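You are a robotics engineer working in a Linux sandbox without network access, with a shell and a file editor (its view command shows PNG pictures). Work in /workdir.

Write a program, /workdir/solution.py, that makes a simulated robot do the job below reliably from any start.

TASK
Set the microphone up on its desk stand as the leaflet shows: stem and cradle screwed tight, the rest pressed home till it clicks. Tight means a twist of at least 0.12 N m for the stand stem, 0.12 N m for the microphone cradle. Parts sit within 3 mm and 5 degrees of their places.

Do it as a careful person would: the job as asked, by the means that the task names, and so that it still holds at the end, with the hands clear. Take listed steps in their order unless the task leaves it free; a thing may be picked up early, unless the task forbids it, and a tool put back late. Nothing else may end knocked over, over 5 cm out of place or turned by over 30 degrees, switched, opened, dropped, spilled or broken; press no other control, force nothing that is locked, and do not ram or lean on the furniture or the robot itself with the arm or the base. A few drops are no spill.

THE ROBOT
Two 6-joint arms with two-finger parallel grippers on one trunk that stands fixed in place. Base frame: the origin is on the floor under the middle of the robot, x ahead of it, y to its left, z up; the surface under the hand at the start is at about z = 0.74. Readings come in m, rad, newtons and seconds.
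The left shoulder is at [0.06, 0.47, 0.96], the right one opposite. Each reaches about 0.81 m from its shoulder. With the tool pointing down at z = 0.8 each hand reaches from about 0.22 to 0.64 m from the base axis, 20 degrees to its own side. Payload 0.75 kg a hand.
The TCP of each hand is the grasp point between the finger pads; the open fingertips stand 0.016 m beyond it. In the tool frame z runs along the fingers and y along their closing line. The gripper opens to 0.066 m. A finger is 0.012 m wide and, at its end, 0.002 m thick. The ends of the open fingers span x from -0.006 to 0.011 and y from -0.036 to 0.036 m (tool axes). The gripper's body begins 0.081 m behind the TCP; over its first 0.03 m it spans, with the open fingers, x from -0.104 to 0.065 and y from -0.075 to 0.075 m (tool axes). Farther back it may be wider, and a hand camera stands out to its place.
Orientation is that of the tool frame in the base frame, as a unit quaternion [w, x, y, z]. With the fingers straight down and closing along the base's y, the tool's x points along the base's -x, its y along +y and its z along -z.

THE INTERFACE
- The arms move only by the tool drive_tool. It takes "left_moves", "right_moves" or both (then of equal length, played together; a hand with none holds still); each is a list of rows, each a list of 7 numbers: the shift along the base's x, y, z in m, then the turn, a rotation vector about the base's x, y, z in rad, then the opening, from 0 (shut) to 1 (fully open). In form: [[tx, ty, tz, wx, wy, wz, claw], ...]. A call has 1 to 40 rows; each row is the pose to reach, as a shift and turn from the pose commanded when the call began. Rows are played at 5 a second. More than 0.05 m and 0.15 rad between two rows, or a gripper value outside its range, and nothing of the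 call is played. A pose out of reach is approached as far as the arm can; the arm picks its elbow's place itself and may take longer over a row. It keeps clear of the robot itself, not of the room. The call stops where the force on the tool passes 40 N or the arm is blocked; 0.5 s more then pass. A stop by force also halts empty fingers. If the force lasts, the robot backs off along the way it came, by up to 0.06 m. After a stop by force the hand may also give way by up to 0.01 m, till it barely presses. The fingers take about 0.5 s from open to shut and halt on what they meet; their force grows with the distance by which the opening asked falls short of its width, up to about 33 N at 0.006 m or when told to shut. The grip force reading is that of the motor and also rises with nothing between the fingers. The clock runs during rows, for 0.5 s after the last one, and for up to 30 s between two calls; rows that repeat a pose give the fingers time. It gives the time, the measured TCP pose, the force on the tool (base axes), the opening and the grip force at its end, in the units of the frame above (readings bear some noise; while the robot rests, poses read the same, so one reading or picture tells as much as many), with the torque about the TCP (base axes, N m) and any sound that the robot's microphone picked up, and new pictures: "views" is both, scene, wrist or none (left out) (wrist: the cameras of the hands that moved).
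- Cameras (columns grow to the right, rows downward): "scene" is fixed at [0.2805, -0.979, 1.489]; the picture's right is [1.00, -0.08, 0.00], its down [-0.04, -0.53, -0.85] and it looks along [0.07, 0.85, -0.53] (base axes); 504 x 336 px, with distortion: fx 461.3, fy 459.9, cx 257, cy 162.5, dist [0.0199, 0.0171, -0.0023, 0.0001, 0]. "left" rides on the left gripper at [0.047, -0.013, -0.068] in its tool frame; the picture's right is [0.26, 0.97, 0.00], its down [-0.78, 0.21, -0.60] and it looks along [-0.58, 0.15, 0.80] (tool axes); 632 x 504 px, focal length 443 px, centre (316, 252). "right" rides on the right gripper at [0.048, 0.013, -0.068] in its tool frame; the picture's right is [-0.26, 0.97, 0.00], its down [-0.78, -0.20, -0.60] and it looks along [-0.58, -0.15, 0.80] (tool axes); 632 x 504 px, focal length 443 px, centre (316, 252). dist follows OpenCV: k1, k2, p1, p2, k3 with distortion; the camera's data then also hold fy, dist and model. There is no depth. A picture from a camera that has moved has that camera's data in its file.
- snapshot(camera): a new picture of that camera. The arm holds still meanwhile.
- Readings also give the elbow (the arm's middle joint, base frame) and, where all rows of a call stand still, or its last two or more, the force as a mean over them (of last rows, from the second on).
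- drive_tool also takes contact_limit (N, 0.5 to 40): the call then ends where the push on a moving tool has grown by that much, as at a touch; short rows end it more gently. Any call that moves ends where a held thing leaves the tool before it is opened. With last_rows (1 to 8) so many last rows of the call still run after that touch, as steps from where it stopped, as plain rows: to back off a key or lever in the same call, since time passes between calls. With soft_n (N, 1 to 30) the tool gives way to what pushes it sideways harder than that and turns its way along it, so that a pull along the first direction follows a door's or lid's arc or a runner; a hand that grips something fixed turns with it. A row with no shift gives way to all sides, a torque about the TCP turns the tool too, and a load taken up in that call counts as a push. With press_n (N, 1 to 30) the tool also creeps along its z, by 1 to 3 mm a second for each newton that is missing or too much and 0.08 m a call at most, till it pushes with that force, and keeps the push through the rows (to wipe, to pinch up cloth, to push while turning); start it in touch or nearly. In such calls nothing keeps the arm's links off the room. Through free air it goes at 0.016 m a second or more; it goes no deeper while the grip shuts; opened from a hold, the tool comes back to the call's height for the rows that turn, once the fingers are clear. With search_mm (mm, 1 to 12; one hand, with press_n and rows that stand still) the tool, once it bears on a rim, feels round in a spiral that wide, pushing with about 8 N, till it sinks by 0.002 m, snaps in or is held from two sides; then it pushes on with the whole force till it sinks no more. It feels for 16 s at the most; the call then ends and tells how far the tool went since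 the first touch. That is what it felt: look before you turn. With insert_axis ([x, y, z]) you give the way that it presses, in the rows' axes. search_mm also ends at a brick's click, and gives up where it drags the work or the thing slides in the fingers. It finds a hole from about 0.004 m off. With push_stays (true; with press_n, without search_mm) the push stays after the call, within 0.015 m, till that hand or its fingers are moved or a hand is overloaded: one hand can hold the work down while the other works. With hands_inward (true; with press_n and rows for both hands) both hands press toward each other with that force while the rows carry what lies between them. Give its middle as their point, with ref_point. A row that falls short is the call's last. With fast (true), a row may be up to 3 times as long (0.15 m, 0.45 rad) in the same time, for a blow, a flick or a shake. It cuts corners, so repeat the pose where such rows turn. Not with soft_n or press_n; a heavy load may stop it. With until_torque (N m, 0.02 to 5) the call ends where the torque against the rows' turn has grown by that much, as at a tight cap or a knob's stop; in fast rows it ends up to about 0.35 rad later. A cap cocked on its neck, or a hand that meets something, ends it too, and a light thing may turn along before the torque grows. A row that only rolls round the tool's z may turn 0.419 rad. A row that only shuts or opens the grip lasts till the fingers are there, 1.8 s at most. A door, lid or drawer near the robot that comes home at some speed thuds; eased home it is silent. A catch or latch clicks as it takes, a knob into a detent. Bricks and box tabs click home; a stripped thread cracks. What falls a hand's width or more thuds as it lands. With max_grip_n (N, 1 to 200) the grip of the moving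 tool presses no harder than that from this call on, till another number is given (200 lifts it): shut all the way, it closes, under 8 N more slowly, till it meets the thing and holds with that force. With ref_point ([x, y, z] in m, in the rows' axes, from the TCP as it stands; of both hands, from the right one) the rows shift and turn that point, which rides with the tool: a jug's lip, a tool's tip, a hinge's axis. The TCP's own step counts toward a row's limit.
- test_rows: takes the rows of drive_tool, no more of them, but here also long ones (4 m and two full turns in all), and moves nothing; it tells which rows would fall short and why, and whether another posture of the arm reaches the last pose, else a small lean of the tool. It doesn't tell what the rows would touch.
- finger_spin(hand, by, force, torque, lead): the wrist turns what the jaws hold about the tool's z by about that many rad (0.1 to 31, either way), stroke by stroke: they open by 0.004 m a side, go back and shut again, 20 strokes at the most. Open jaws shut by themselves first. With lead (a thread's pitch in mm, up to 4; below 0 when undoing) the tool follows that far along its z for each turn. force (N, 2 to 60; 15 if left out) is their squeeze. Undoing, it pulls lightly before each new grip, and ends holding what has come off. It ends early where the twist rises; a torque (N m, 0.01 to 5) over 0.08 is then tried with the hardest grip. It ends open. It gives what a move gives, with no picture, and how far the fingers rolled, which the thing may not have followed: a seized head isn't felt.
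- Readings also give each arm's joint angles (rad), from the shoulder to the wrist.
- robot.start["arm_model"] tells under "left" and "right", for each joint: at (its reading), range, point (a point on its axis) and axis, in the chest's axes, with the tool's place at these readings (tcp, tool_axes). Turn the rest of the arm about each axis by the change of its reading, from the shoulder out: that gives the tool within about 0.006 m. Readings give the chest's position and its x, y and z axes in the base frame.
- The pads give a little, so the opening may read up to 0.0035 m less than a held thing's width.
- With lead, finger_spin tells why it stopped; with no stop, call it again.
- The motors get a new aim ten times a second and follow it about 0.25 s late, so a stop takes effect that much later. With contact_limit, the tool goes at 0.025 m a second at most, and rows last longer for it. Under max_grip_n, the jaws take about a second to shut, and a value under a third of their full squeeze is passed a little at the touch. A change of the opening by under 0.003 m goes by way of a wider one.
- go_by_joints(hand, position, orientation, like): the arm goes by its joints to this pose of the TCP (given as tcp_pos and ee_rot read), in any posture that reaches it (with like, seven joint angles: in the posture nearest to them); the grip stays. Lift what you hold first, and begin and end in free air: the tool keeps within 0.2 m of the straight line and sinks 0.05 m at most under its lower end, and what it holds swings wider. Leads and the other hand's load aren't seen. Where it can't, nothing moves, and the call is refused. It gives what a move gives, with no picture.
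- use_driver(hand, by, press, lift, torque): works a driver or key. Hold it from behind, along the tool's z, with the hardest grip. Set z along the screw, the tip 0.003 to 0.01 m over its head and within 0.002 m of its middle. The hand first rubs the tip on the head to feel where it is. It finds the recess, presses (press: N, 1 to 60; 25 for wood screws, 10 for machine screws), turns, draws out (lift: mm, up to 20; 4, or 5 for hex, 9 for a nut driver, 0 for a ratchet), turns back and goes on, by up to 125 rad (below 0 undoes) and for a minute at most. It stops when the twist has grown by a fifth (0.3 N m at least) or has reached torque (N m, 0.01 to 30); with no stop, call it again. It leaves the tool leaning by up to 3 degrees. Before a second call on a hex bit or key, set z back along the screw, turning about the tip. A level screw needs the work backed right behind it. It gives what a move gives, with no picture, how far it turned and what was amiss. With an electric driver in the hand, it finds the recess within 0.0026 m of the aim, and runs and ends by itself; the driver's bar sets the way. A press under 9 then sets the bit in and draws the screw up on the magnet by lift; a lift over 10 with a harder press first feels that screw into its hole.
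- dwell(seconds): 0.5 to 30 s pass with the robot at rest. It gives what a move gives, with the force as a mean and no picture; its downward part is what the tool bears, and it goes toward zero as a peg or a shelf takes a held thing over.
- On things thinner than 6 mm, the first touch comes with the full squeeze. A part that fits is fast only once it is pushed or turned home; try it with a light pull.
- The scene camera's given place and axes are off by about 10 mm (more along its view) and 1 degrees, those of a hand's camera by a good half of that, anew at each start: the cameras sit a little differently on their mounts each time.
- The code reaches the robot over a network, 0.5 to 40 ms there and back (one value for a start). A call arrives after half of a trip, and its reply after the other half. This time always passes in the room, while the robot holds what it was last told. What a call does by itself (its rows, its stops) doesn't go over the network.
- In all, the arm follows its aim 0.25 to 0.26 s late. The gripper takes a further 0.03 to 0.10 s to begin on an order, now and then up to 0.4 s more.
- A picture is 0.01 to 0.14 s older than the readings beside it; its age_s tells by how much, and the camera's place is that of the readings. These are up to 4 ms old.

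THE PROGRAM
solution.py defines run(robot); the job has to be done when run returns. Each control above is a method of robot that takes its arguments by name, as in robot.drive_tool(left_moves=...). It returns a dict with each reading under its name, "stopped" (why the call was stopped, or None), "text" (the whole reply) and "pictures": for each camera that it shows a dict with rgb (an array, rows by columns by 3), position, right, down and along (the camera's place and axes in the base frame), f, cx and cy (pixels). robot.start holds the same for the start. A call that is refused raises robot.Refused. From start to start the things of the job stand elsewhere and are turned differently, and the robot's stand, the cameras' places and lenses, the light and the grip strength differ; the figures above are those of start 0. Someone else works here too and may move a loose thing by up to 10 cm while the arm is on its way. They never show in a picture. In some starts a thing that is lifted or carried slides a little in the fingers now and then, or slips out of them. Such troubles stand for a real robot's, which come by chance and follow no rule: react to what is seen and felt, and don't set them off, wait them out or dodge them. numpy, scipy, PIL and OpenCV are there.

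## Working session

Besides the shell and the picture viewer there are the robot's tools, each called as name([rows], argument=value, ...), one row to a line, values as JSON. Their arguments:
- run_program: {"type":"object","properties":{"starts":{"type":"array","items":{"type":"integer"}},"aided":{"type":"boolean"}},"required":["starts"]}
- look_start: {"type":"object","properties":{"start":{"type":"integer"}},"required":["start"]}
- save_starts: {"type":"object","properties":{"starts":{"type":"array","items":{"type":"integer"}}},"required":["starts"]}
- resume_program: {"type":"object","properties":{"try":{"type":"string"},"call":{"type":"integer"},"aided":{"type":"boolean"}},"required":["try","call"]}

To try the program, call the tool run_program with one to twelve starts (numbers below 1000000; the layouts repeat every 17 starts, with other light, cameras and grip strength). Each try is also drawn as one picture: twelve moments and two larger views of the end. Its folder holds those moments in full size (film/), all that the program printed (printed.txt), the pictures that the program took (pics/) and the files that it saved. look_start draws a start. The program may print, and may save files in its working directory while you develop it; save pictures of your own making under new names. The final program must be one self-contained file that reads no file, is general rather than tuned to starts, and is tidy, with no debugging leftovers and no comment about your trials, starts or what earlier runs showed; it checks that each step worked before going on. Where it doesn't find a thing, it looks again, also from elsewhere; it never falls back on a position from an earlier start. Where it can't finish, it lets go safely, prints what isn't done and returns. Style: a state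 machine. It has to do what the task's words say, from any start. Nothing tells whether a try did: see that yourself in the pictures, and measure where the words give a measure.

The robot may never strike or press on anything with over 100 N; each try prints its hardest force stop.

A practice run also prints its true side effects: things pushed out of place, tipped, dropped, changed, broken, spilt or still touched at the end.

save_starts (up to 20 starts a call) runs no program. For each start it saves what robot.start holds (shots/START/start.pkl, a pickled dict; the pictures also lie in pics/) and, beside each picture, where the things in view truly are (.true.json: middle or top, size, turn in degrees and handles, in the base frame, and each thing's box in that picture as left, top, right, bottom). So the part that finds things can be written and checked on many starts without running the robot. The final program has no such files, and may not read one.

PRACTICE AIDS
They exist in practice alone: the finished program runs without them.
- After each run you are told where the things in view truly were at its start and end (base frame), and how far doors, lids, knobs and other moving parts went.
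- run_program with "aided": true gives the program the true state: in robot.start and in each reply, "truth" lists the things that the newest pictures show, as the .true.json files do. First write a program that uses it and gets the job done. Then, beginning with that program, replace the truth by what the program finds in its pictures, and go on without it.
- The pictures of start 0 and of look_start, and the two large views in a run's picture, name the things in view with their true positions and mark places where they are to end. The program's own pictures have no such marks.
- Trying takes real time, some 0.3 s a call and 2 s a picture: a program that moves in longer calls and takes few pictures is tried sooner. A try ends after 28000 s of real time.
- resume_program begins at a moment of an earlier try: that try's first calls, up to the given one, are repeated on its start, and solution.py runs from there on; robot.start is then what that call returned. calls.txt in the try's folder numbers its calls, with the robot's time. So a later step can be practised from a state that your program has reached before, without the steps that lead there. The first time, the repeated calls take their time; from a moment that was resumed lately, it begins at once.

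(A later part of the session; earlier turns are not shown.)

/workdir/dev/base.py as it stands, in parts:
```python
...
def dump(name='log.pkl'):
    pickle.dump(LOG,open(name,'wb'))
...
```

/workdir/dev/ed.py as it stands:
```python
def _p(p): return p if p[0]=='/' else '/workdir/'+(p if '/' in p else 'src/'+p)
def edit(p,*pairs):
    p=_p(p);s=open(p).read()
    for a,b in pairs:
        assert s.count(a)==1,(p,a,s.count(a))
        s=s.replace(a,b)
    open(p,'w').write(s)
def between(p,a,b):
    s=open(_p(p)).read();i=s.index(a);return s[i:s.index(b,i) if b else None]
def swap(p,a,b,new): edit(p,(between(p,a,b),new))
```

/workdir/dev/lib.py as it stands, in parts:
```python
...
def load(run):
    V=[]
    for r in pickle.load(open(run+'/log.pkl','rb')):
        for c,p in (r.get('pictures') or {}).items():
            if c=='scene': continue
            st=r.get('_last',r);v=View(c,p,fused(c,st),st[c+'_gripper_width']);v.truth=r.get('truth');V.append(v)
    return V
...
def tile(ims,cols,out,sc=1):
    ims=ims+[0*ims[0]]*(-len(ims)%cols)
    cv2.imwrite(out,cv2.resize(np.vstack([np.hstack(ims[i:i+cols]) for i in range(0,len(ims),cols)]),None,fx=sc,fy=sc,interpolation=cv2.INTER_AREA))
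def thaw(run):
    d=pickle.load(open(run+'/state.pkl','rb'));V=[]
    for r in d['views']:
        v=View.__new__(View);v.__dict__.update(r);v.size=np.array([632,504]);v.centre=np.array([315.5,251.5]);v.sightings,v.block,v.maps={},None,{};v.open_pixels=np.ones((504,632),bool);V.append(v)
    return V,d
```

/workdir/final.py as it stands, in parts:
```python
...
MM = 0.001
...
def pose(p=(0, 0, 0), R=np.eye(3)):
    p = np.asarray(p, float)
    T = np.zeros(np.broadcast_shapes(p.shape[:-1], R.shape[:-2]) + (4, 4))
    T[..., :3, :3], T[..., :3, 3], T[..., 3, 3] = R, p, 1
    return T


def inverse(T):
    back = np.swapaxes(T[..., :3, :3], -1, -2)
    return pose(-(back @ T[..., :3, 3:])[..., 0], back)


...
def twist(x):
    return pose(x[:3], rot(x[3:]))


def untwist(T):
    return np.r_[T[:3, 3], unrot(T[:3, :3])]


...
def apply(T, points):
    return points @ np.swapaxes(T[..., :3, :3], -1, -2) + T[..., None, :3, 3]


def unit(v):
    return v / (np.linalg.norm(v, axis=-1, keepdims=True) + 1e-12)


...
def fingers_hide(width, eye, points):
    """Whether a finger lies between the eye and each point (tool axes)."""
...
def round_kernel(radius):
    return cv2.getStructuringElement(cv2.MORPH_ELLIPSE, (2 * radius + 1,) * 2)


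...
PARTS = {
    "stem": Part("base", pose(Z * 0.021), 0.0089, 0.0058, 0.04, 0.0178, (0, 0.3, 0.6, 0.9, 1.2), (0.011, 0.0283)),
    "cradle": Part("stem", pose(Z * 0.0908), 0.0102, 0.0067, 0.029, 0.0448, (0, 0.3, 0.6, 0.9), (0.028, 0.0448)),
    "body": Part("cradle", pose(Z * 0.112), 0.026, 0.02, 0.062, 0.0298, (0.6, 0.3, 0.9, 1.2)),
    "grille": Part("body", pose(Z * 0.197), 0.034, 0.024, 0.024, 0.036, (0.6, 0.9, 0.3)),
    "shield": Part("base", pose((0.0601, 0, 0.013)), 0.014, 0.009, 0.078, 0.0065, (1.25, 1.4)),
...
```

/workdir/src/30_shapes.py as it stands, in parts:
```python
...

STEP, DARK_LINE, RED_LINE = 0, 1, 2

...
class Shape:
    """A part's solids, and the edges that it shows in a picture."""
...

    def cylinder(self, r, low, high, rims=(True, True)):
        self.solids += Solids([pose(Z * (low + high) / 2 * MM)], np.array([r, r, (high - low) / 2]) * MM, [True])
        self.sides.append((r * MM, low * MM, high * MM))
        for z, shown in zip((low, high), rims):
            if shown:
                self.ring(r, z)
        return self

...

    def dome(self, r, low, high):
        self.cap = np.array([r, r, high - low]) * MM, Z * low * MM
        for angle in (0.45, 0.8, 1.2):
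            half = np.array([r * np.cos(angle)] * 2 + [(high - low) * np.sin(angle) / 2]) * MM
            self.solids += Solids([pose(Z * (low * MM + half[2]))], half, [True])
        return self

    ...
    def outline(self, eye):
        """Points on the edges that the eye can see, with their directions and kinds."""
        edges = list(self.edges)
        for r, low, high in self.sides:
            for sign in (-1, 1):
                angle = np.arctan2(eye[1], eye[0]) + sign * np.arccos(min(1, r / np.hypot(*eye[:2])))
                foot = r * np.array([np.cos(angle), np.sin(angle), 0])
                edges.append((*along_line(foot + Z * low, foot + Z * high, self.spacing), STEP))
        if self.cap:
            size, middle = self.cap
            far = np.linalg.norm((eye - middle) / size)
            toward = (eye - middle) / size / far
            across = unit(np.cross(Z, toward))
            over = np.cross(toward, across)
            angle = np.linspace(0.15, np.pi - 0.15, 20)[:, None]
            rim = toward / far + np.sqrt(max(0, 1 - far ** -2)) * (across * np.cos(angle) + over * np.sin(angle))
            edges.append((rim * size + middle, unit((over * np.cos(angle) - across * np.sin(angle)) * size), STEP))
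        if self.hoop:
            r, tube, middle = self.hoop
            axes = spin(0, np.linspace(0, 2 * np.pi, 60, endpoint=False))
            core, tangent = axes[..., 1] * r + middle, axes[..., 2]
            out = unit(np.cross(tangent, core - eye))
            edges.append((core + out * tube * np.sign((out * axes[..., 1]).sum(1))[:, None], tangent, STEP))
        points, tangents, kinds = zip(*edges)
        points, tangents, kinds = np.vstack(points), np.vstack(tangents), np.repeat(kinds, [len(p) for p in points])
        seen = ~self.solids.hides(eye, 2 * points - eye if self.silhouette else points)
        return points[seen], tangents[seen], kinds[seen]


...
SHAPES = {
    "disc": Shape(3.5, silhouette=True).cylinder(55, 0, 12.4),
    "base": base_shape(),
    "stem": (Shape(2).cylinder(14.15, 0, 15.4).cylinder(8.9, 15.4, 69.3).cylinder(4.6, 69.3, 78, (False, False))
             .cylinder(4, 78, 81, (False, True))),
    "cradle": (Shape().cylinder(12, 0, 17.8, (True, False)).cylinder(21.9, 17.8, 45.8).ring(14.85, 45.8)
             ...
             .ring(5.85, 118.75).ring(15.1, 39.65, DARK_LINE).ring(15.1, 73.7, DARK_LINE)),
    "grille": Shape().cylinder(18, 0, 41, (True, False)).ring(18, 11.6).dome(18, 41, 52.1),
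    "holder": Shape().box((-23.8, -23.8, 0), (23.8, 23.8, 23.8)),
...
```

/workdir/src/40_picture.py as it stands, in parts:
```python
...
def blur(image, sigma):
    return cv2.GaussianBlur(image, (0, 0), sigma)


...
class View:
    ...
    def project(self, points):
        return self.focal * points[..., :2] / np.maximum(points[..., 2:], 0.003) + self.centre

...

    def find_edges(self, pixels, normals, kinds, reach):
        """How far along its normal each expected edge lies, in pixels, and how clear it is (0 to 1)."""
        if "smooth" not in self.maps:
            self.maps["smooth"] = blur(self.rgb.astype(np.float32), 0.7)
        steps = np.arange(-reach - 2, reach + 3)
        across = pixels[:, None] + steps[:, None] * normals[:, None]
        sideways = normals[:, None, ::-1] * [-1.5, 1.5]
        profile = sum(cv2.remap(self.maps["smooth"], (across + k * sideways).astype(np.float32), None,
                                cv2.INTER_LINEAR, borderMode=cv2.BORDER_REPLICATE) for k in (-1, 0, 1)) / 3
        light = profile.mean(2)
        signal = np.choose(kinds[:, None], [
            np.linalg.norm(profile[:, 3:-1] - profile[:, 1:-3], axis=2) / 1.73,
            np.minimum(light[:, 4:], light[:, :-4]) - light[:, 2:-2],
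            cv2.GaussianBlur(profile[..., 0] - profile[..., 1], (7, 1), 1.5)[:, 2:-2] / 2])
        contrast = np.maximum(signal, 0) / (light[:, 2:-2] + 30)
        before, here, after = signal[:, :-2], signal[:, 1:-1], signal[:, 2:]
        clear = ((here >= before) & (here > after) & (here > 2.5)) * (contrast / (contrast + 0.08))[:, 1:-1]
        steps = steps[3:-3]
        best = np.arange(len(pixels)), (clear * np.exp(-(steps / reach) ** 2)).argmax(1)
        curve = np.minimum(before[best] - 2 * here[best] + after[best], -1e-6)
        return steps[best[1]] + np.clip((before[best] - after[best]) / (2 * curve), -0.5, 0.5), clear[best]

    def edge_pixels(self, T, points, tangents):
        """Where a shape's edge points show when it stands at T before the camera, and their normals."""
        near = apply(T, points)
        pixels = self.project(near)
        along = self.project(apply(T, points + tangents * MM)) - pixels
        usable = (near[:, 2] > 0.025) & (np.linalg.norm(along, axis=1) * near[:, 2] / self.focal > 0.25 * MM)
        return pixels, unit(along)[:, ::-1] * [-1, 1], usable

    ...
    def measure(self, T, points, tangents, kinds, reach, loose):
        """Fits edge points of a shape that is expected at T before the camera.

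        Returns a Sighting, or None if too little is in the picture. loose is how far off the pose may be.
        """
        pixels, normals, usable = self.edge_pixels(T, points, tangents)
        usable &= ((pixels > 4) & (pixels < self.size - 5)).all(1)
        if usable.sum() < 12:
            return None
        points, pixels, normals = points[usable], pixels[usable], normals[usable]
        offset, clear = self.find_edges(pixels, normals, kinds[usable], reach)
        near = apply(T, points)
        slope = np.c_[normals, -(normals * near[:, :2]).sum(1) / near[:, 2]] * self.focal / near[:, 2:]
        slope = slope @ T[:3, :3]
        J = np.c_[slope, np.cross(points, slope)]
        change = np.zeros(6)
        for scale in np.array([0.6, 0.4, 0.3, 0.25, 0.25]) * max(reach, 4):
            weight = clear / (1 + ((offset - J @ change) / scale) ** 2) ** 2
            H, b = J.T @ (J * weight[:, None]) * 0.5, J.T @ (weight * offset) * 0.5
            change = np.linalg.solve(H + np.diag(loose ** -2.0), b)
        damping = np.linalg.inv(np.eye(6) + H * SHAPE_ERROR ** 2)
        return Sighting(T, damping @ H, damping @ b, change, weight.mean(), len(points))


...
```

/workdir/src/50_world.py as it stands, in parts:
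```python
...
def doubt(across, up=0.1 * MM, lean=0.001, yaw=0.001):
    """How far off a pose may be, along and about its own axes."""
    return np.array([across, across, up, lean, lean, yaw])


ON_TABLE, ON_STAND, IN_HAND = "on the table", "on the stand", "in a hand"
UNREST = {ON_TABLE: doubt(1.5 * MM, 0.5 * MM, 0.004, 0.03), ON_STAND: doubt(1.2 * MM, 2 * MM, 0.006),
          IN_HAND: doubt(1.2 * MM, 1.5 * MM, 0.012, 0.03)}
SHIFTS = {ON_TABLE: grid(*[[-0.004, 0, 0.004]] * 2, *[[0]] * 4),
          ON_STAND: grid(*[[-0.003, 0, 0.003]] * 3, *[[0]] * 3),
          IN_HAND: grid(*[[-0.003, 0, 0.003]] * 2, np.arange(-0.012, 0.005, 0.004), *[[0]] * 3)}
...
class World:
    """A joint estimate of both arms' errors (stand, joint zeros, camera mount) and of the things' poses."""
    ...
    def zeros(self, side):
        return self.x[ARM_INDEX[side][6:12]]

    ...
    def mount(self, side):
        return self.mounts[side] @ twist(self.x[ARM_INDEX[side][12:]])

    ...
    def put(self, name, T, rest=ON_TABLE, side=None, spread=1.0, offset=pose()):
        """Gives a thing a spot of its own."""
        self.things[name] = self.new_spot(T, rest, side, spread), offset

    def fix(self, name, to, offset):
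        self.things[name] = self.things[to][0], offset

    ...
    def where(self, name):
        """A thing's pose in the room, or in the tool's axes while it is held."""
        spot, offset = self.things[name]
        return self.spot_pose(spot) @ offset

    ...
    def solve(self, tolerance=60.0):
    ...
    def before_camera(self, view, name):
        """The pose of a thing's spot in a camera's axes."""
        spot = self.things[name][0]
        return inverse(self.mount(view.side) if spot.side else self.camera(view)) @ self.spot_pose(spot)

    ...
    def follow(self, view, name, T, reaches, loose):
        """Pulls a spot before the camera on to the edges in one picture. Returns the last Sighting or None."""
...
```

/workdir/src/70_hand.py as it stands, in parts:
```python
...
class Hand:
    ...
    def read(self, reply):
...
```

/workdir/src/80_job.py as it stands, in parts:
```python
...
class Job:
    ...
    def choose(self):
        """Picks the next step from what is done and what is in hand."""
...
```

View /workdir/m1.png

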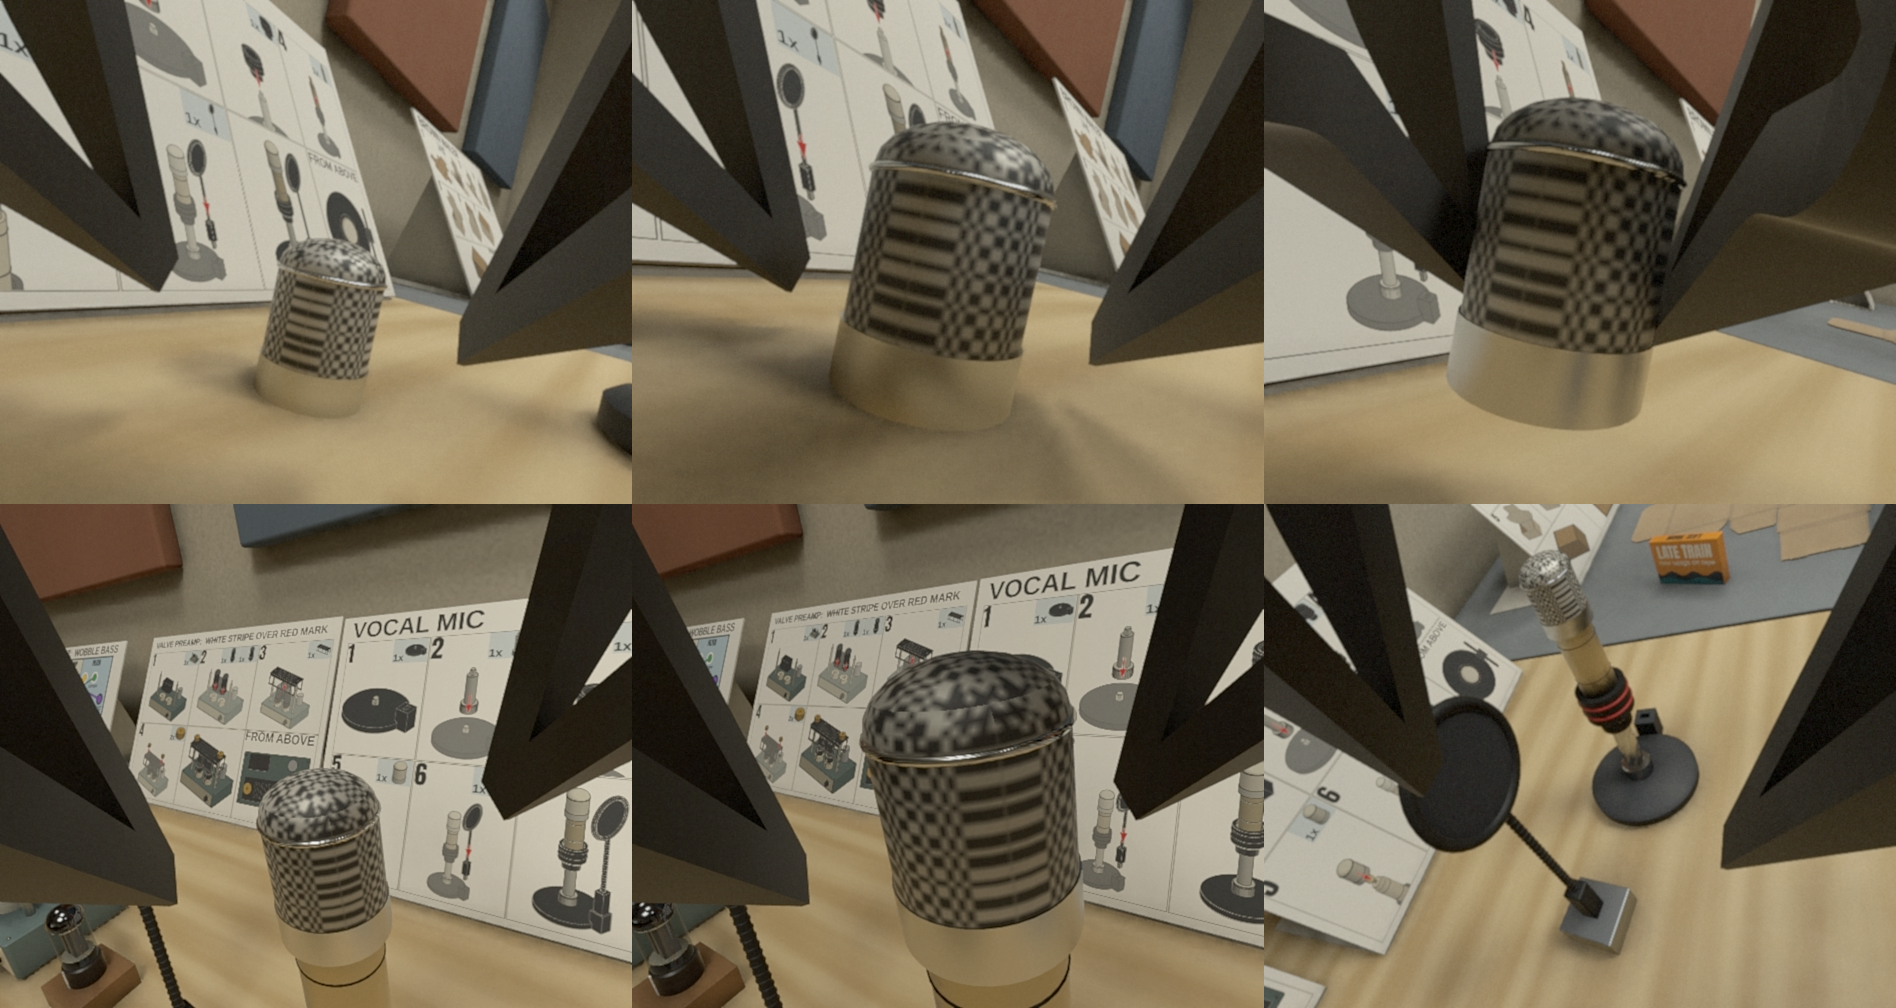

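```bash
cd /workdir && python - <<'E'
import json,glob
for s in (0,11,3):
  for f in glob.glob('shots/%d/pics/*scene*.true.json'%s):
    j=json.load(open(f))
    for t in (j if isinstance(j,list) else j['things']):
        if t['name'] in ('mesh grille','microphone body','microphone cradle','stand stem','pop shield','stand base','shield holder'): print(s,{k:v for k,v in t.items() if k!='box'})
E
cat > dev/c2.py <<'E'
exec(open('/workdir/dev/lib.py').read())
V,d=thaw('runs/036_start11')
ims=[]
for k,c in ((74,(320,270)),(75,(300,260)),(85,(340,320))):
    raw=V[k].rgb[::-1,::-1]
    for r in (0,8):
        a=cv2.morphologyEx(np.ascontiguousarray(cv2.GaussianBlur(raw,(0,0),1)),cv2.MORPH_OPEN,round_kernel(r)) if r else raw
        im=(255*(a[...,::-1]/255.)**.7).astype(np.uint8)[c[1]-180:c[1]+180,c[0]-150:c[0]+150]
        ims.append(cv2.resize(np.ascontiguousarray(im),None,fx=2,fy=2,interpolation=cv2.INTER_CUBIC))
tile(ims[::2]+ims[1::2],3,'/workdir/m1.png',1)
E
export OMP_NUM_THREADS=1 OPENBLAS_NUM_THREADS=1; python dev/c2.py
```

```text
0 {'name': 'stand stem', 'centre': [0.481, 0.239, 0.78], 'size': [0.028, 0.028, 0.081], 'yaw': -10.0, 'tilt': 0, 'foot_top_z': [0.74, 0.821]}
0 {'name': 'microphone cradle', 'centre': [0.312, -0.148, 0.763], 'size': [0.044, 0.043, 0.046], 'yaw': 145.0, 'tilt': 0, 'foot_top_z': [0.74, 0.786]}
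0 {'name': 'microphone body', 'centre': [0.344, -0.064, 0.799], 'size': [0.03, 0.029, 0.119], 'yaw': 163.0, 'tilt': 0, 'foot_top_z': [0.74, 0.859]}
0 {'name': 'mesh grille', 'centre': [0.54, 0.062, 0.766], 'size': [0.036, 0.036, 0.052], 'yaw': -33.0, 'tilt': 0, 'foot_top_z': [0.74, 0.792]}
0 {'name': 'pop shield', 'centre': [0.413, 0.164, 0.869], 'size': [0.016, 0.084, 0.243], 'yaw': -58.0, 'tilt': 0, 'foot_top_z': [0.748, 0.991]}
0 {'name': 'shield holder', 'centre': [0.413, 0.164, 0.752], 'size': [0.048, 0.048, 0.024], 'yaw': -58.0, 'tilt': 0, 'foot_top_z': [0.74, 0.764]}
0 {'name': 'stand base', 'centre': [0.44, 0.022, 0.758], 'size': [0.126, 0.11, 0.036], 'yaw': -90.0, 'tilt': 0, 'foot_top_z': [0.74, 0.776]}
11 {'name': 'stand stem', 'centre': [0.336, -0.196, 0.78], 'size': [0.028, 0.028, 0.081], 'yaw': 71.0, 'tilt': 0, 'foot_top_z': [0.74, 0.821]}
11 {'name': 'microphone cradle', 'centre': [0.588, -0.213, 0.763], 'size': [0.044, 0.043, 0.046], 'yaw': -63.0, 'tilt': 0, 'foot_top_z': [0.74, 0.786]}
11 {'name': 'microphone body', 'centre': [0.444, -0.204, 0.799], 'size': [0.03, 0.029, 0.119], 'yaw': -64.0, 'tilt': 0, 'foot_top_z': [0.74, 0.859]}
11 {'name': 'mesh grille', 'centre': [0.575, 0.025, 0.766], 'size': [0.036, 0.036, 0.052], 'yaw': -119.0, 'tilt': 0, 'foot_top_z': [0.74, 0.792]}
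11 {'name': 'pop shield', 'centre': [0.447, 0.076, 0.869], 'size': [0.016, 0.084, 0.243], 'yaw': -7.0, 'tilt': 0, 'foot_top_z': [0.748, 0.991]}
11 {'name': 'shield holder', 'centre': [0.447, 0.076, 0.752], 'size': [0.048, 0.048, 0.024], 'yaw': -7.0, 'tilt': 0, 'foot_top_z': [0.74, 0.764]}
11 {'name': 'stand base', 'centre': [0.44, -0.078, 0.758], 'size': [0.126, 0.11, 0.036], 'yaw': -90.0, 'tilt': 0, 'foot_top_z': [0.74, 0.776]}
3 {'name': 'stand stem', 'centre': [0.464, -0.267, 0.78], 'size': [0.028, 0.028, 0.081], 'yaw': -80.0, 'tilt': 0, 'foot_top_z': [0.74, 0.821]}
3 {'name': 'microphone cradle', 'centre': [0.386, -0.007, 0.763], 'size': [0.044, 0.043, 0.046], 'yaw': 41.0, 'tilt': 0, 'foot_top_z': [0.74, 0.786]}
3 {'name': 'microphone body', 'centre': [0.394, -0.177, 0.799], 'size': [0.03, 0.029, 0.119], 'yaw': 175.0, 'tilt': 0, 'foot_top_z': [0.74, 0.859]}
3 {'name': 'mesh grille', 'centre': [0.548, 0.103, 0.766], 'size': [0.036, 0.036, 0.052], 'yaw': -54.0, 'tilt': 0, 'foot_top_z': [0.74, 0.792]}
3 {'name': 'pop shield', 'centre': [0.598, 0.024, 0.869], 'size': [0.016, 0.084, 0.243], 'yaw': -68.0, 'tilt': 0, 'foot_top_z': [0.748, 0.991]}
3 {'name': 'stand base', 'centre': [0.49, -0.078, 0.758], 'size': [0.126, 0.11, 0.036], 'yaw': -90.0, 'tilt': 0, 'foot_top_z': [0.74, 0.776]}
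3 {'name': 'shield holder', 'centre': [0.598, 0.024, 0.752], 'size': [0.048, 0.048, 0.024], 'yaw': -68.0, 'tilt': 0, 'foot_top_z': [0.74, 0.764]}
```

View /workdir/m1.png

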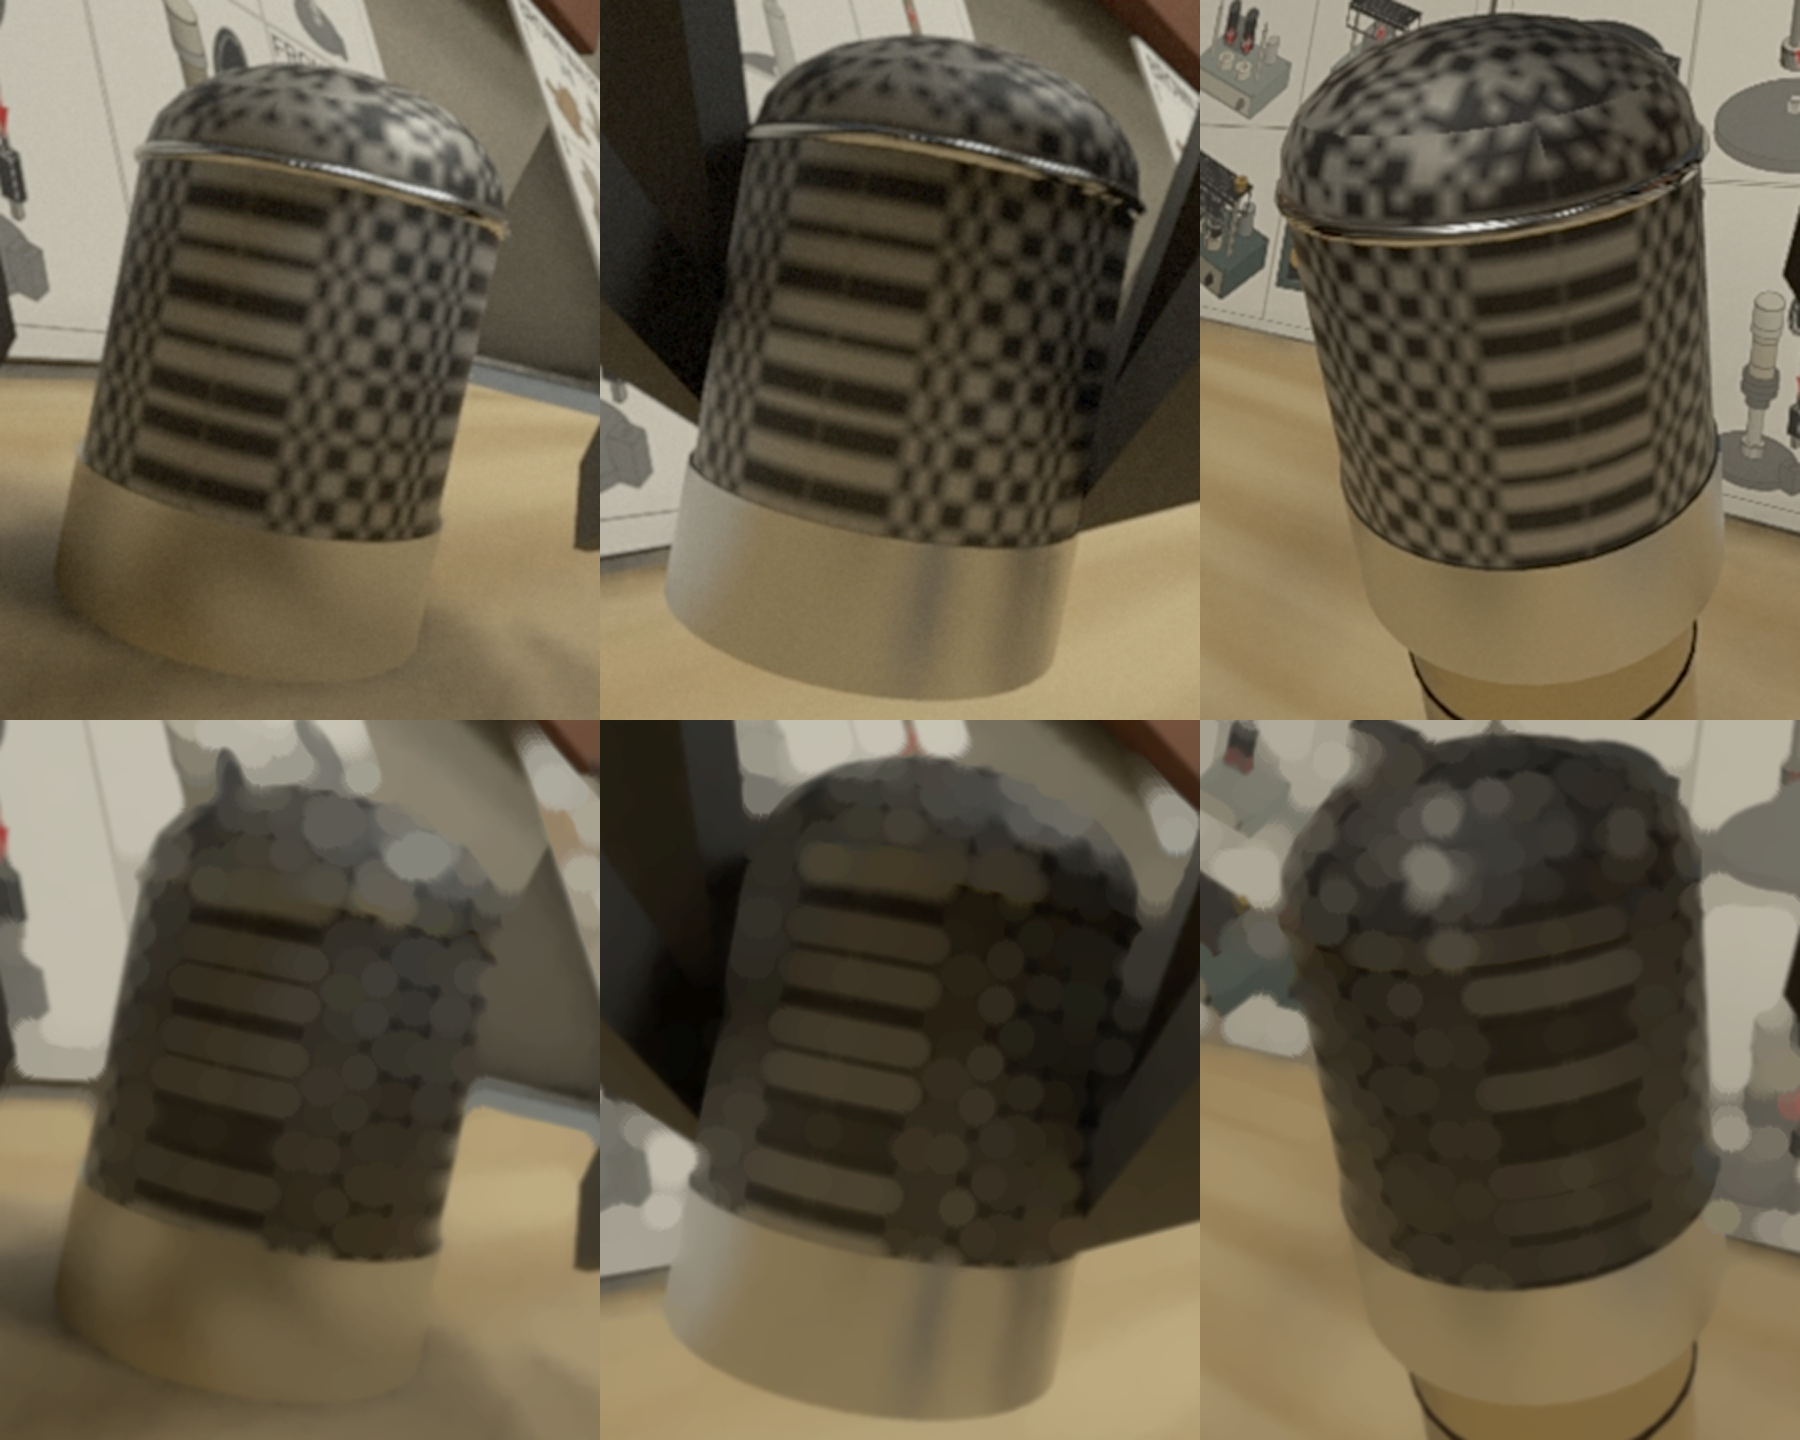

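```bash
cd /workdir && export OMP_NUM_THREADS=1 OPENBLAS_NUM_THREADS=1; python - <<'E'
exec(open('/workdir/dev/ed.py').read())
edit('30_shapes.py',
('STEP, DARK_LINE, RED_LINE = 0, 1, 2','STEP, DARK_LINE, RED_LINE, MESH = range(4)'),
('''    def cylinder(self, r, low, high, rims=(True, True)):''','''    def cylinder(self, r, low, high, rims=(True, True), kind=STEP):'''),
('self.sides.append((r * MM, low * MM, high * MM))','self.sides.append((r * MM, low * MM, high * MM, kind))'),
('''            if shown:
                self.ring(r, z)''','''            if shown:
                self.ring(r, z, kind)'''),
('for r, low, high in self.sides:','for r, low, high, kind in self.sides:'),
('foot + Z * high, self.spacing), STEP))','foot + Z * high, self.spacing), kind))'),
('across * np.sin(angle)) * size), STEP))','across * np.sin(angle)) * size), MESH))'),
('''    def dome(self, r, low, high):
''','''    def dome(self, r, low, high):
        """A cap of mesh."""
'''),
('''Shape().cylinder(18, 0, 41, (True, False)).ring(18, 11.6).dome(18, 41, 52.1),''',
 '''(Shape(2).cylinder(18, 0, 11.6, (True, False)).ring(17.8, 11.6, MESH)
               .cylinder(17.6, 11.6, 41, (False, False), MESH).dome(17.6, 41, 52.1)),'''))
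swap('40_picture.py','    def find_edges','        light = profile.mean(2)','''    def smooth(self, grain=0):
        """The picture without noise, and without light specks up to a radius in pixels."""
        if ("smooth", grain) not in self.maps:
            image = cv2.morphologyEx(blur(self.rgb.astype(np.float32), 0.7), cv2.MORPH_OPEN, round_kernel(grain))
            self.maps["smooth", grain] = image
        return self.maps["smooth", grain]

    def find_edges(self, pixels, normals, kinds, reach, distance):
        """How far along its normal each expected edge lies, in pixels, and how clear it is (0 to 1)."""
        steps = np.arange(-reach - 2, reach + 3)
        across = pixels[:, None] + steps[:, None] * normals[:, None]
        sideways = normals[:, None, ::-1] * [-1.5, 1.5]

        def sample(image):
            return sum(cv2.remap(image, (across + k * sideways).astype(np.float32), None, cv2.INTER_LINEAR,
                                 borderMode=cv2.BORDER_REPLICATE) for k in (-1, 0, 1)) / 3

        profile, mesh = sample(self.smooth()), kinds == MESH
        if mesh.any():
            profile[mesh] = sample(self.smooth(min(10, round(2 * MM * self.focal / distance))))[mesh]
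''')
edit('40_picture.py',('signal = np.choose(kinds[:, None], [','signal = np.choose(np.where(mesh, STEP, kinds)[:, None], ['),
('''        offset, clear = self.find_edges(pixels, normals, kinds[usable], reach)
        near = apply(T, points)
''','''        near = apply(T, points)
        offset, clear = self.find_edges(pixels, normals, kinds[usable], reach, near[:, 2].mean())
'''))
E
cat > dev/g4.py <<'E'
exec(open('/workdir/dev/lib.py').read())
from scipy.optimize import minimize
V,d=thaw('runs/036_start11');w=World();w.x=d['x'].copy();w.mounts=d['mounts']
def shape(p):
    zb,rr,rm,zd,top,rd=p
    return Shape(2).cylinder(18,0,zb,(True,False)).ring(rr,zb,MESH).cylinder(rm,zb,zd,(False,False),MESH).dome(rd,zd,top)
p=np.array([11.6,17.8,17.6,41,52.1,17.6]);SHAPES['grille']=shape(p)
stand=d['things']['grille'];table=pose((.579,.024,.74))
poses={}
for k in [73,74,84,85,88,89,92,93,96,97,100,101,104,105,108,109,82,83,86,87,90,91,94,95,98,99]:
    w.things={};w.put('grille',table if k<75 else stand,ON_STAND);v=V[k];best=None
    E=w.before_camera(v,'grille')
    for sh in SHIFTS[ON_STAND]:
        s=w.follow(v,'grille',E@twist(sh),(12,8,5,3),UNREST[ON_STAND])
        if s and(not best or s.quality>best.quality): best=s
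    poses[k]=best.T@twist(best.best);print(k,round(best.quality,2),best.count,untwist(inverse(E)@poses[k])[:3]*1e3,np.linalg.norm(E[:3,3]).round(3))
pickle.dump(poses,open('dev/gp.pkl','wb'))
# joint refinement
for it in range(6):
    rows=[];rhs=[];K=list(poses)
    for i,k in enumerate(K):
        v=V[k];T=poses[k];eye=inverse(T)[:3,3];S=shape(p);m=w.mount(v.side)
        P,t,kind=S.outline(eye);keep=~fingers_hide(v.width,m[:3,3],apply(m@T,P));P,t,kind=P[keep],t[keep],kind[keep]
        px,n,ok=v.edge_pixels(T,P,t);ok&=((px>4)&(px<v.size-5)).all(1);P,t,kind,px,n=P[ok],t[ok],kind[ok],px[ok],n[ok]
        near=apply(T,P);off,cl=v.find_edges(px,n,kind,6 if it<3 else 4,near[:,2].mean())
        slope=np.c_[n,-(n*near[:,:2]).sum(1)/near[:,2]]*v.focal/near[:,2:]@T[:3,:3]
        rad=unit(P*[1,1,0]);z=P[:,2]*1e3;D=np.zeros((len(P),6,3))
        ring=(abs(z-p[0])<1e-6);side=(z>p[0]+1e-3)&(abs(t[:,2])>.99999);dome=(kind==MESH)&~ring&~side
        D[ring,0]=Z;D[ring,1]=rad[ring];D[side,2]=rad[side]
        f=(z[dome]-p[3])/(p[4]-p[3]);D[dome,3]=(1-f)[:,None]*Z;D[dome,4]=f[:,None]*Z;D[dome,5]=P[dome]*[1,1,0]*1e3/p[5]
        J=np.zeros((len(P),6+6*len(K)));J[:,:6]=(D*slope[:,None]).sum(2)*1e-3;J[:,6+6*i:12+6*i]=np.c_[slope,np.cross(P,slope)]
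        wt=np.sqrt(cl/(1+(off/2)**2)**2);rows.append(J*wt[:,None]);rhs.append(off*wt)
    A=np.vstack(rows);b=np.concatenate(rhs);pri=np.r_[[2]*6,np.tile([.01,.01,.01,.003,.003,.001],len(K))]
    x=np.linalg.solve(A.T@A+np.diag(pri**-2),A.T@b);p+=x[:6]
    for i,k in enumerate(K): poses[k]=poses[k]@twist(x[6+6*i:12+6*i])
    print(p,np.sqrt(np.mean(b**2)))
SHAPES['grille']=shape(p);ims=[]
for k in (73,74,84,85,89,82):
    v=V[k];T=poses[k];im=cv2.resize((255*(v.rgb[...,::-1]/255.)**.7).astype(np.uint8),None,fx=2,fy=2,interpolation=cv2.INTER_CUBIC)
    u=v.project(apply(T,SHAPES['grille'].outline(inverse(T)[:3,3])[0]))
    for a in u: cv2.circle(im,tuple(((a+.5)*2).astype(int).tolist()),1,(0,255,0),-1)
    c=np.clip((u.mean(0)*2).astype(int),[300,360],[1264-300,1008-360]);ims.append(np.ascontiguousarray(im[c[1]-360:c[1]+360,c[0]-300:c[0]+300][::-1,::-1]))
tile(ims,3,'m1.png')
E
python dev/g4.py
```

```text
73 0.35 117 [-1.0095  3.7805  2.013 ] 0.159
74 0.35 110 [-1.5634  3.2879  2.2242] 0.097
84 0.51 116 [ 2.3366 -2.2298  1.8588] 0.157
85 0.49 112 [ 1.862  -1.7847  0.9213] 0.098
88 0.52 116 [ 2.7334 -2.1245  1.6765] 0.158
89 0.48 113 [ 1.8739 -1.4056  0.755 ] 0.098
92 0.53 116 [ 2.8543 -2.59    2.0134] 0.163
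93 0.5 113 [ 2.0536 -1.7486  0.8644] 0.1
96 0.49 116 [ 2.6425 -2.6025  2.1964] 0.161
97 0.49 112 [ 1.9936 -1.7853  0.8878] 0.098
100 0.52 116 [ 3.0542 -1.9607  1.7178] 0.162
101 0.49 113 [ 2.0265 -1.7902  0.9537] 0.099
104 0.51 116 [ 2.8468 -2.0035  1.4105] 0.16
105 0.48 113 [ 1.4105 -1.5796  1.1968] 0.098
108 0.5 116 [ 3.328  -2.7296  2.0636] 0.163
109 0.49 112 [ 2.0643 -1.6967  0.9607] 0.099
82 0.37 119 [-4.1388 -3.047   2.2455] 0.337
83 0.39 119 [-3.6809 -2.9857  2.7501] 0.344
86 0.49 119 [ 4.2865 -3.0746  3.0722] 0.34
87 0.54 119 [ 6.6007 -1.9531  4.1075] 0.362
90 0.57 118 [ 0.5548 -4.9334  2.9681] 0.264
91 0.47 116 [ 4.1156 -1.284   3.6947] 0.211
94 0.54 117 [ 3.5792 -2.6809  4.0239] 0.252
95 0.59 119 [ 4.1055 -4.3689  3.4553] 0.352
98 0.54 117 [ 0.4955 -5.0017  3.6718] 0.263
99 0.53 118 [ 0.6294 -5.0866  4.3032] 0.309
[11.8096 17.9766 17.5588 40.8216 52.0355 17.5792] 0.4034836822783729
[11.8386 18.0017 17.5411 40.8029 52.0007 17.5526] 0.3722568661023601
[11.8464 18.0063 17.5345 40.7975 51.9868 17.5423] 0.36932918570827866
[11.8437 18.0048 17.5296 40.8062 51.9652 17.5283] 0.36004738788792406
[11.8444 18.0034 17.5269 40.802  51.9575 17.5232] 0.35908403569035624
[11.8453 18.0021 17.5242 40.7926 51.9508 17.5209] 0.3589738325638673
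```

View /workdir/m1.png

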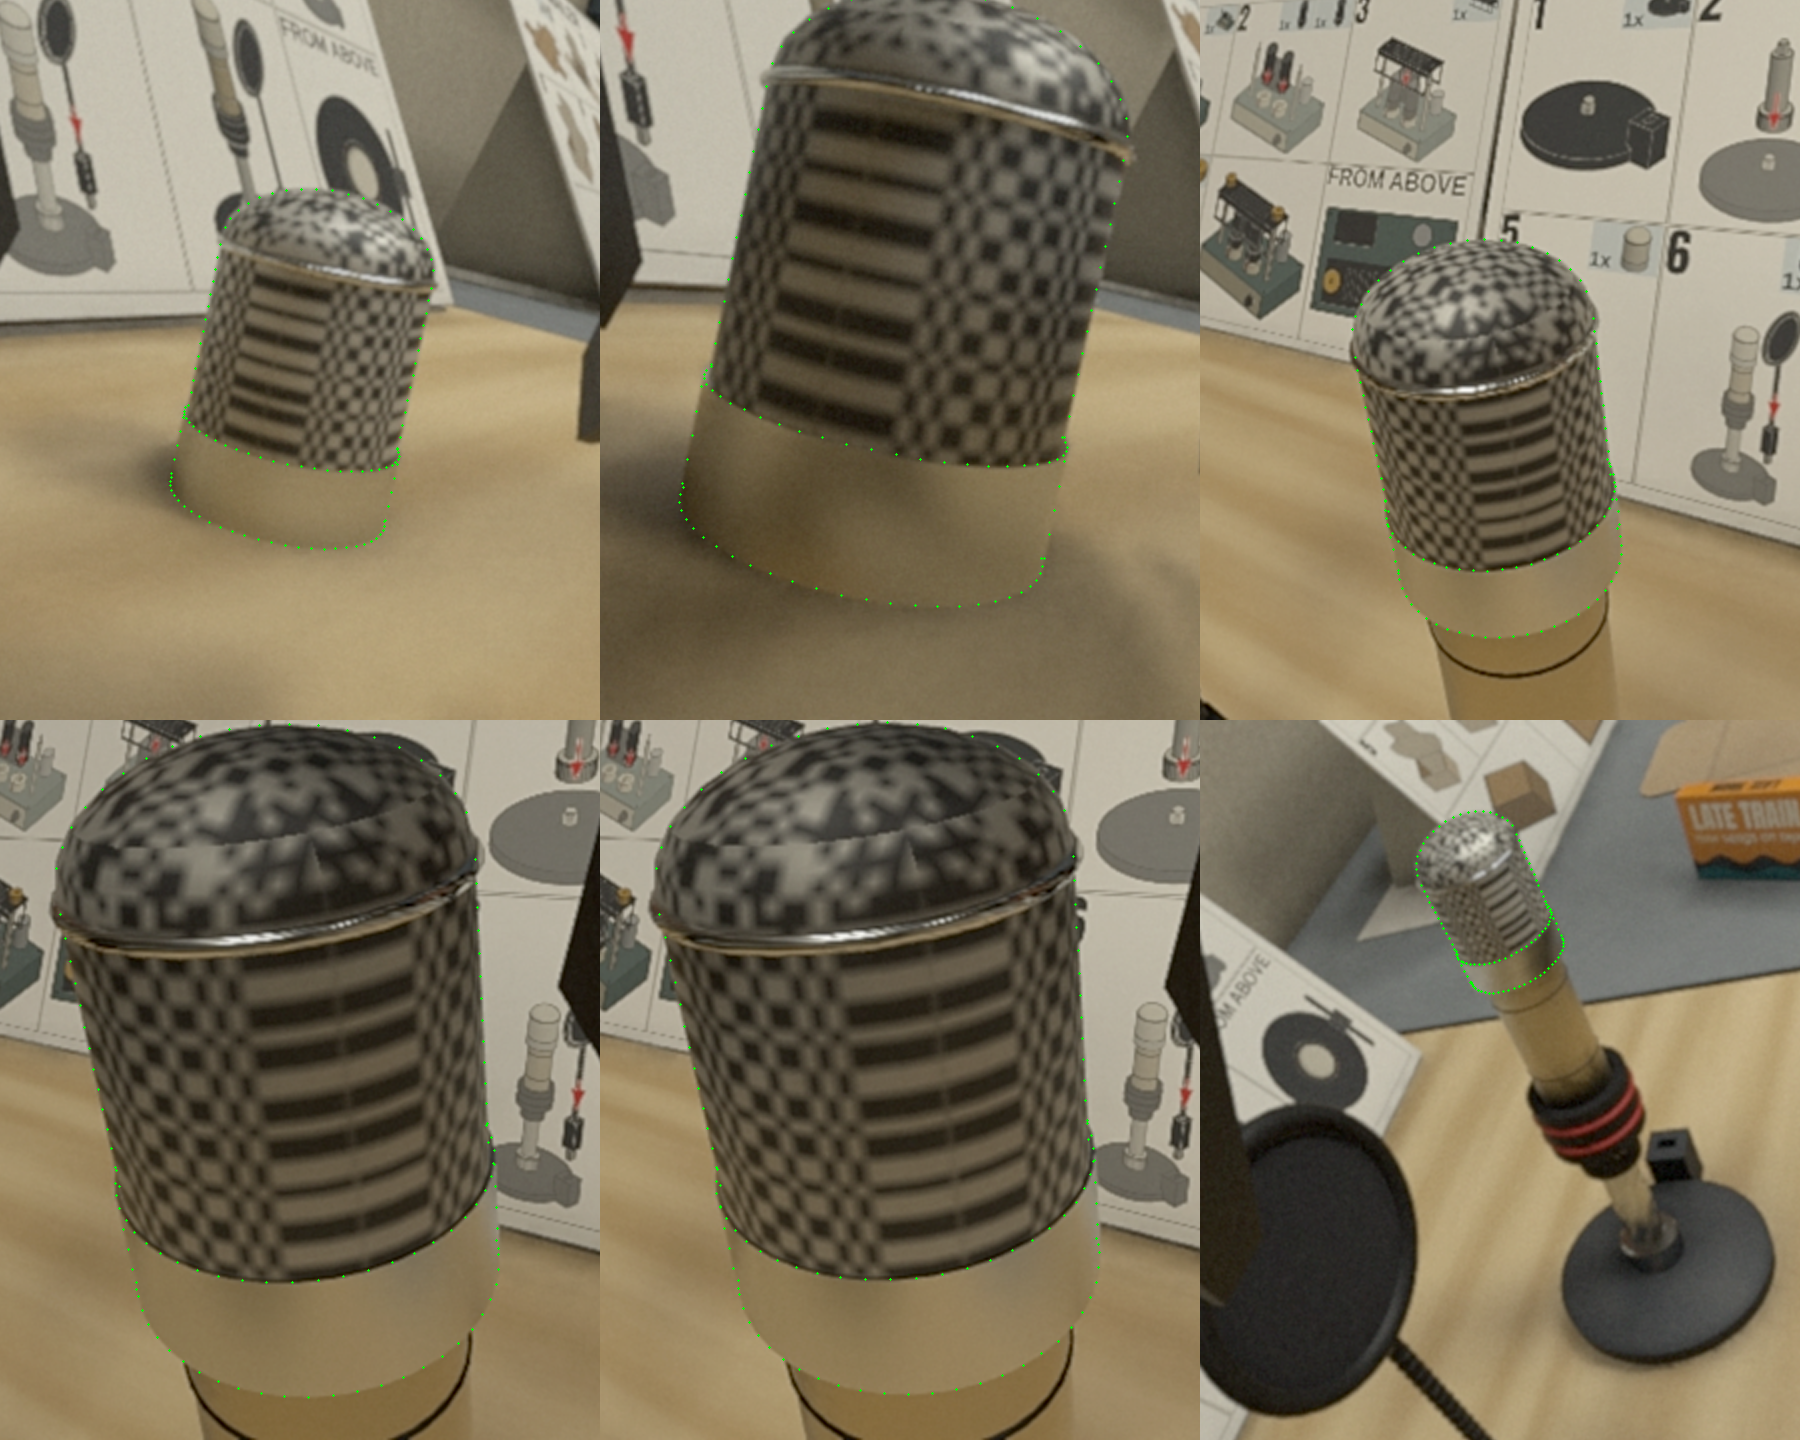

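```bash
cd /workdir && export OMP_NUM_THREADS=1 OPENBLAS_NUM_THREADS=1; cat > dev/g5.py <<'E'
exec(open('/workdir/dev/lib.py').read())
V,d=thaw('runs/036_start11');w=World();w.x=d['x'].copy();w.mounts=d['mounts']
def shape(s):
    zb,rr,rm,zd,top,rd=np.array([11.85,18,17.52,40.8,51.95,17.52])*s
    return Shape(2).cylinder(rr,0,zb,(True,False)).ring(rr,zb,MESH).cylinder(rm,zb,zd,(False,False),MESH).dome(rd,zd,top)
K=[82,83,86,87,90,91,94,95,98,99,102,103,106,107,110,111,119,120,84,85,88,89,92,93,96,97]
for s in (1,1.012):
  SHAPES['grille']=shape(s);R={n:[] for n in ('stem','cradle','body','grille')}
  w.things={};w.put('base',d['things']['base'])
  for n in('stem','cradle','body'): w.fix(n,'base',PARTS[n].seat)
  for k in K:
    v=V[k];w.things.pop('grille',0);w.put('grille',d['things']['grille'],ON_STAND)
    b=w.follow(v,'base',w.before_camera(v,'base'),(8,5,3,3),doubt(.002,.002,.006,.03));B=b.T@twist(b.best)
    g=w.follow(v,'grille',B@PARTS['grille'].seat,(8,5,3,3),doubt(.003,.003,.002));G=g.T@twist(g.best)
    off=(inverse(B@PARTS['grille'].seat)@G)[:3,3];ray=unit(inverse(G)[:3,3]-[0,0,.026]);dist=np.linalg.norm(G[:3,3])
    print(k,'%.2f %d %.2f d%.3f along %.1f%%'%(b.quality,b.count,g.quality,dist,off@ray/dist*100),((off-ray*(off@ray))*1e3).round(1),ray.round(1))
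E
python dev/g5.py
```

```text
82 0.45 617 0.39 d0.330 along 2.7% [0.1 0.3 0.6] [-0.8 -0.4  0.4]
83 0.44 598 0.40 d0.339 along 2.6% [0.3 0.2 0.5] [-0.7 -0.4  0.6]
86 0.46 609 0.50 d0.333 along 2.3% [-0.2  0.1  0.3] [ 0.7 -0.6  0.5]
87 0.43 619 0.57 d0.351 along 3.2% [-0.4 -0.3  0.6] [ 0.9 -0.3  0.4]
90 0.47 576 0.59 d0.258 along 2.6% [0.  0.3 0.4] [-0.2 -0.8  0.6]
91 0.41 502 0.48 d0.206 along 2.4% [-0.3  0.   0.2] [ 0.6 -0.1  0.8]
94 0.44 555 0.56 d0.245 along 2.6% [-0.2  0.2  0.3] [ 0.5 -0.4  0.7]
95 0.47 602 0.59 d0.344 along 2.6% [-0.1  0.2  0.3] [ 0.4 -0.7  0.6]
98 0.48 577 0.56 d0.257 along 2.7% [0.1 0.3 0.4] [-0.1 -0.7  0.7]
99 0.47 589 0.55 d0.301 along 2.6% [0.2 0.3 0.4] [-0.  -0.8  0.6]
102 0.45 494 0.40 d0.212 along 2.8% [-0.3  0.1  0.2] [0.6 0.1 0.8]
103 0.49 628 0.52 d0.398 along 2.0% [-0.4 -0.   0.8] [0.9 0.2 0.4]
106 0.46 438 0.44 d0.225 along 2.2% [-0.9  0.6  0.5] [ 0.4 -0.2  0.9]
107 0.44 583 0.58 d0.310 along 2.6% [-0.2  0.2  0.3] [ 0.6 -0.4  0.7]
110 0.47 605 0.50 d0.362 along 3.0% [-0.2  0.3  0.7] [ 0.6 -0.6  0.5]
111 0.46 604 0.54 d0.266 along 2.2% [-0.1  0.1  0.4] [ 0.1 -0.9  0.4]
119 0.41 621 0.40 d0.227 along 0.2% [-0.2 -0.3 -0.1] [ 0.8 -0.5 -0. ]Traceback (most recent call last):
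  File "/workdir/dev/g5.py", line 14, in <module>
    g=w.follow(v,'grille',B@PARTS['grille'].seat,(8,5,3,3),doubt(.003,.003,.002));G=g.T@twist(g.best)
                                                                                    ^^^
AttributeError: 'NoneType' object has no attribute 'T'
```

```bash
cd /workdir && export OMP_NUM_THREADS=1 OPENBLAS_NUM_THREADS=1; sed -i 's/for s in (1,1.012)/for s in (1.0274,)/; s/,119,120,84.*\]/]/' dev/g5.py; python dev/g5.py
```

```text
82 0.45 617 0.39 d0.338 along 0.1% [-0.1  0.2  0. ] [-0.8 -0.4  0.4]
83 0.44 598 0.42 d0.346 along 0.3% [0.1 0.  0.2] [-0.7 -0.4  0.6]
86 0.46 608 0.50 d0.342 along -0.3% [ 0.  -0.1 -0.2] [ 0.7 -0.6  0.5]
87 0.43 619 0.57 d0.361 along 0.6% [-0.1 -0.4  0. ] [ 0.9 -0.3  0.4]
90 0.47 576 0.59 d0.265 along -0.2% [-0.  -0.  -0.1] [-0.2 -0.8  0.6]
91 0.41 500 0.48 d0.212 along -0.3% [ 0. -0. -0.] [ 0.6 -0.1  0.8]
94 0.44 552 0.56 d0.252 along -0.2% [ 0.1 -0.  -0. ] [ 0.5 -0.4  0.7]
95 0.47 601 0.58 d0.353 along -0.1% [ 0.  -0.1 -0.1] [ 0.4 -0.7  0.6]
98 0.48 575 0.56 d0.264 along -0.0% [ 0. -0. -0.] [-0.1 -0.7  0.7]
99 0.47 588 0.55 d0.309 along -0.1% [ 0.1 -0.  -0. ] [-0.  -0.8  0.6]
102 0.45 491 0.40 d0.217 along 0.2% [-0.   0.2 -0. ] [0.6 0.1 0.8]
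103 0.50 624 0.52 d0.408 along -0.5% [-0.1  0.1  0.2] [0.9 0.2 0.4]
106 0.46 430 0.43 d0.231 along -0.5% [-0.6  0.5  0.4] [ 0.4 -0.2  0.9]
107 0.44 581 0.58 d0.318 along -0.1% [ 0.1 -0.  -0.1] [ 0.6 -0.4  0.7]
110 0.47 605 0.50 d0.372 along 0.3% [0.  0.1 0.2] [ 0.6 -0.6  0.5]
111 0.46 604 0.54 d0.274 along -0.5% [-0.  -0.1 -0.2] [ 0.1 -0.9  0.4]
```

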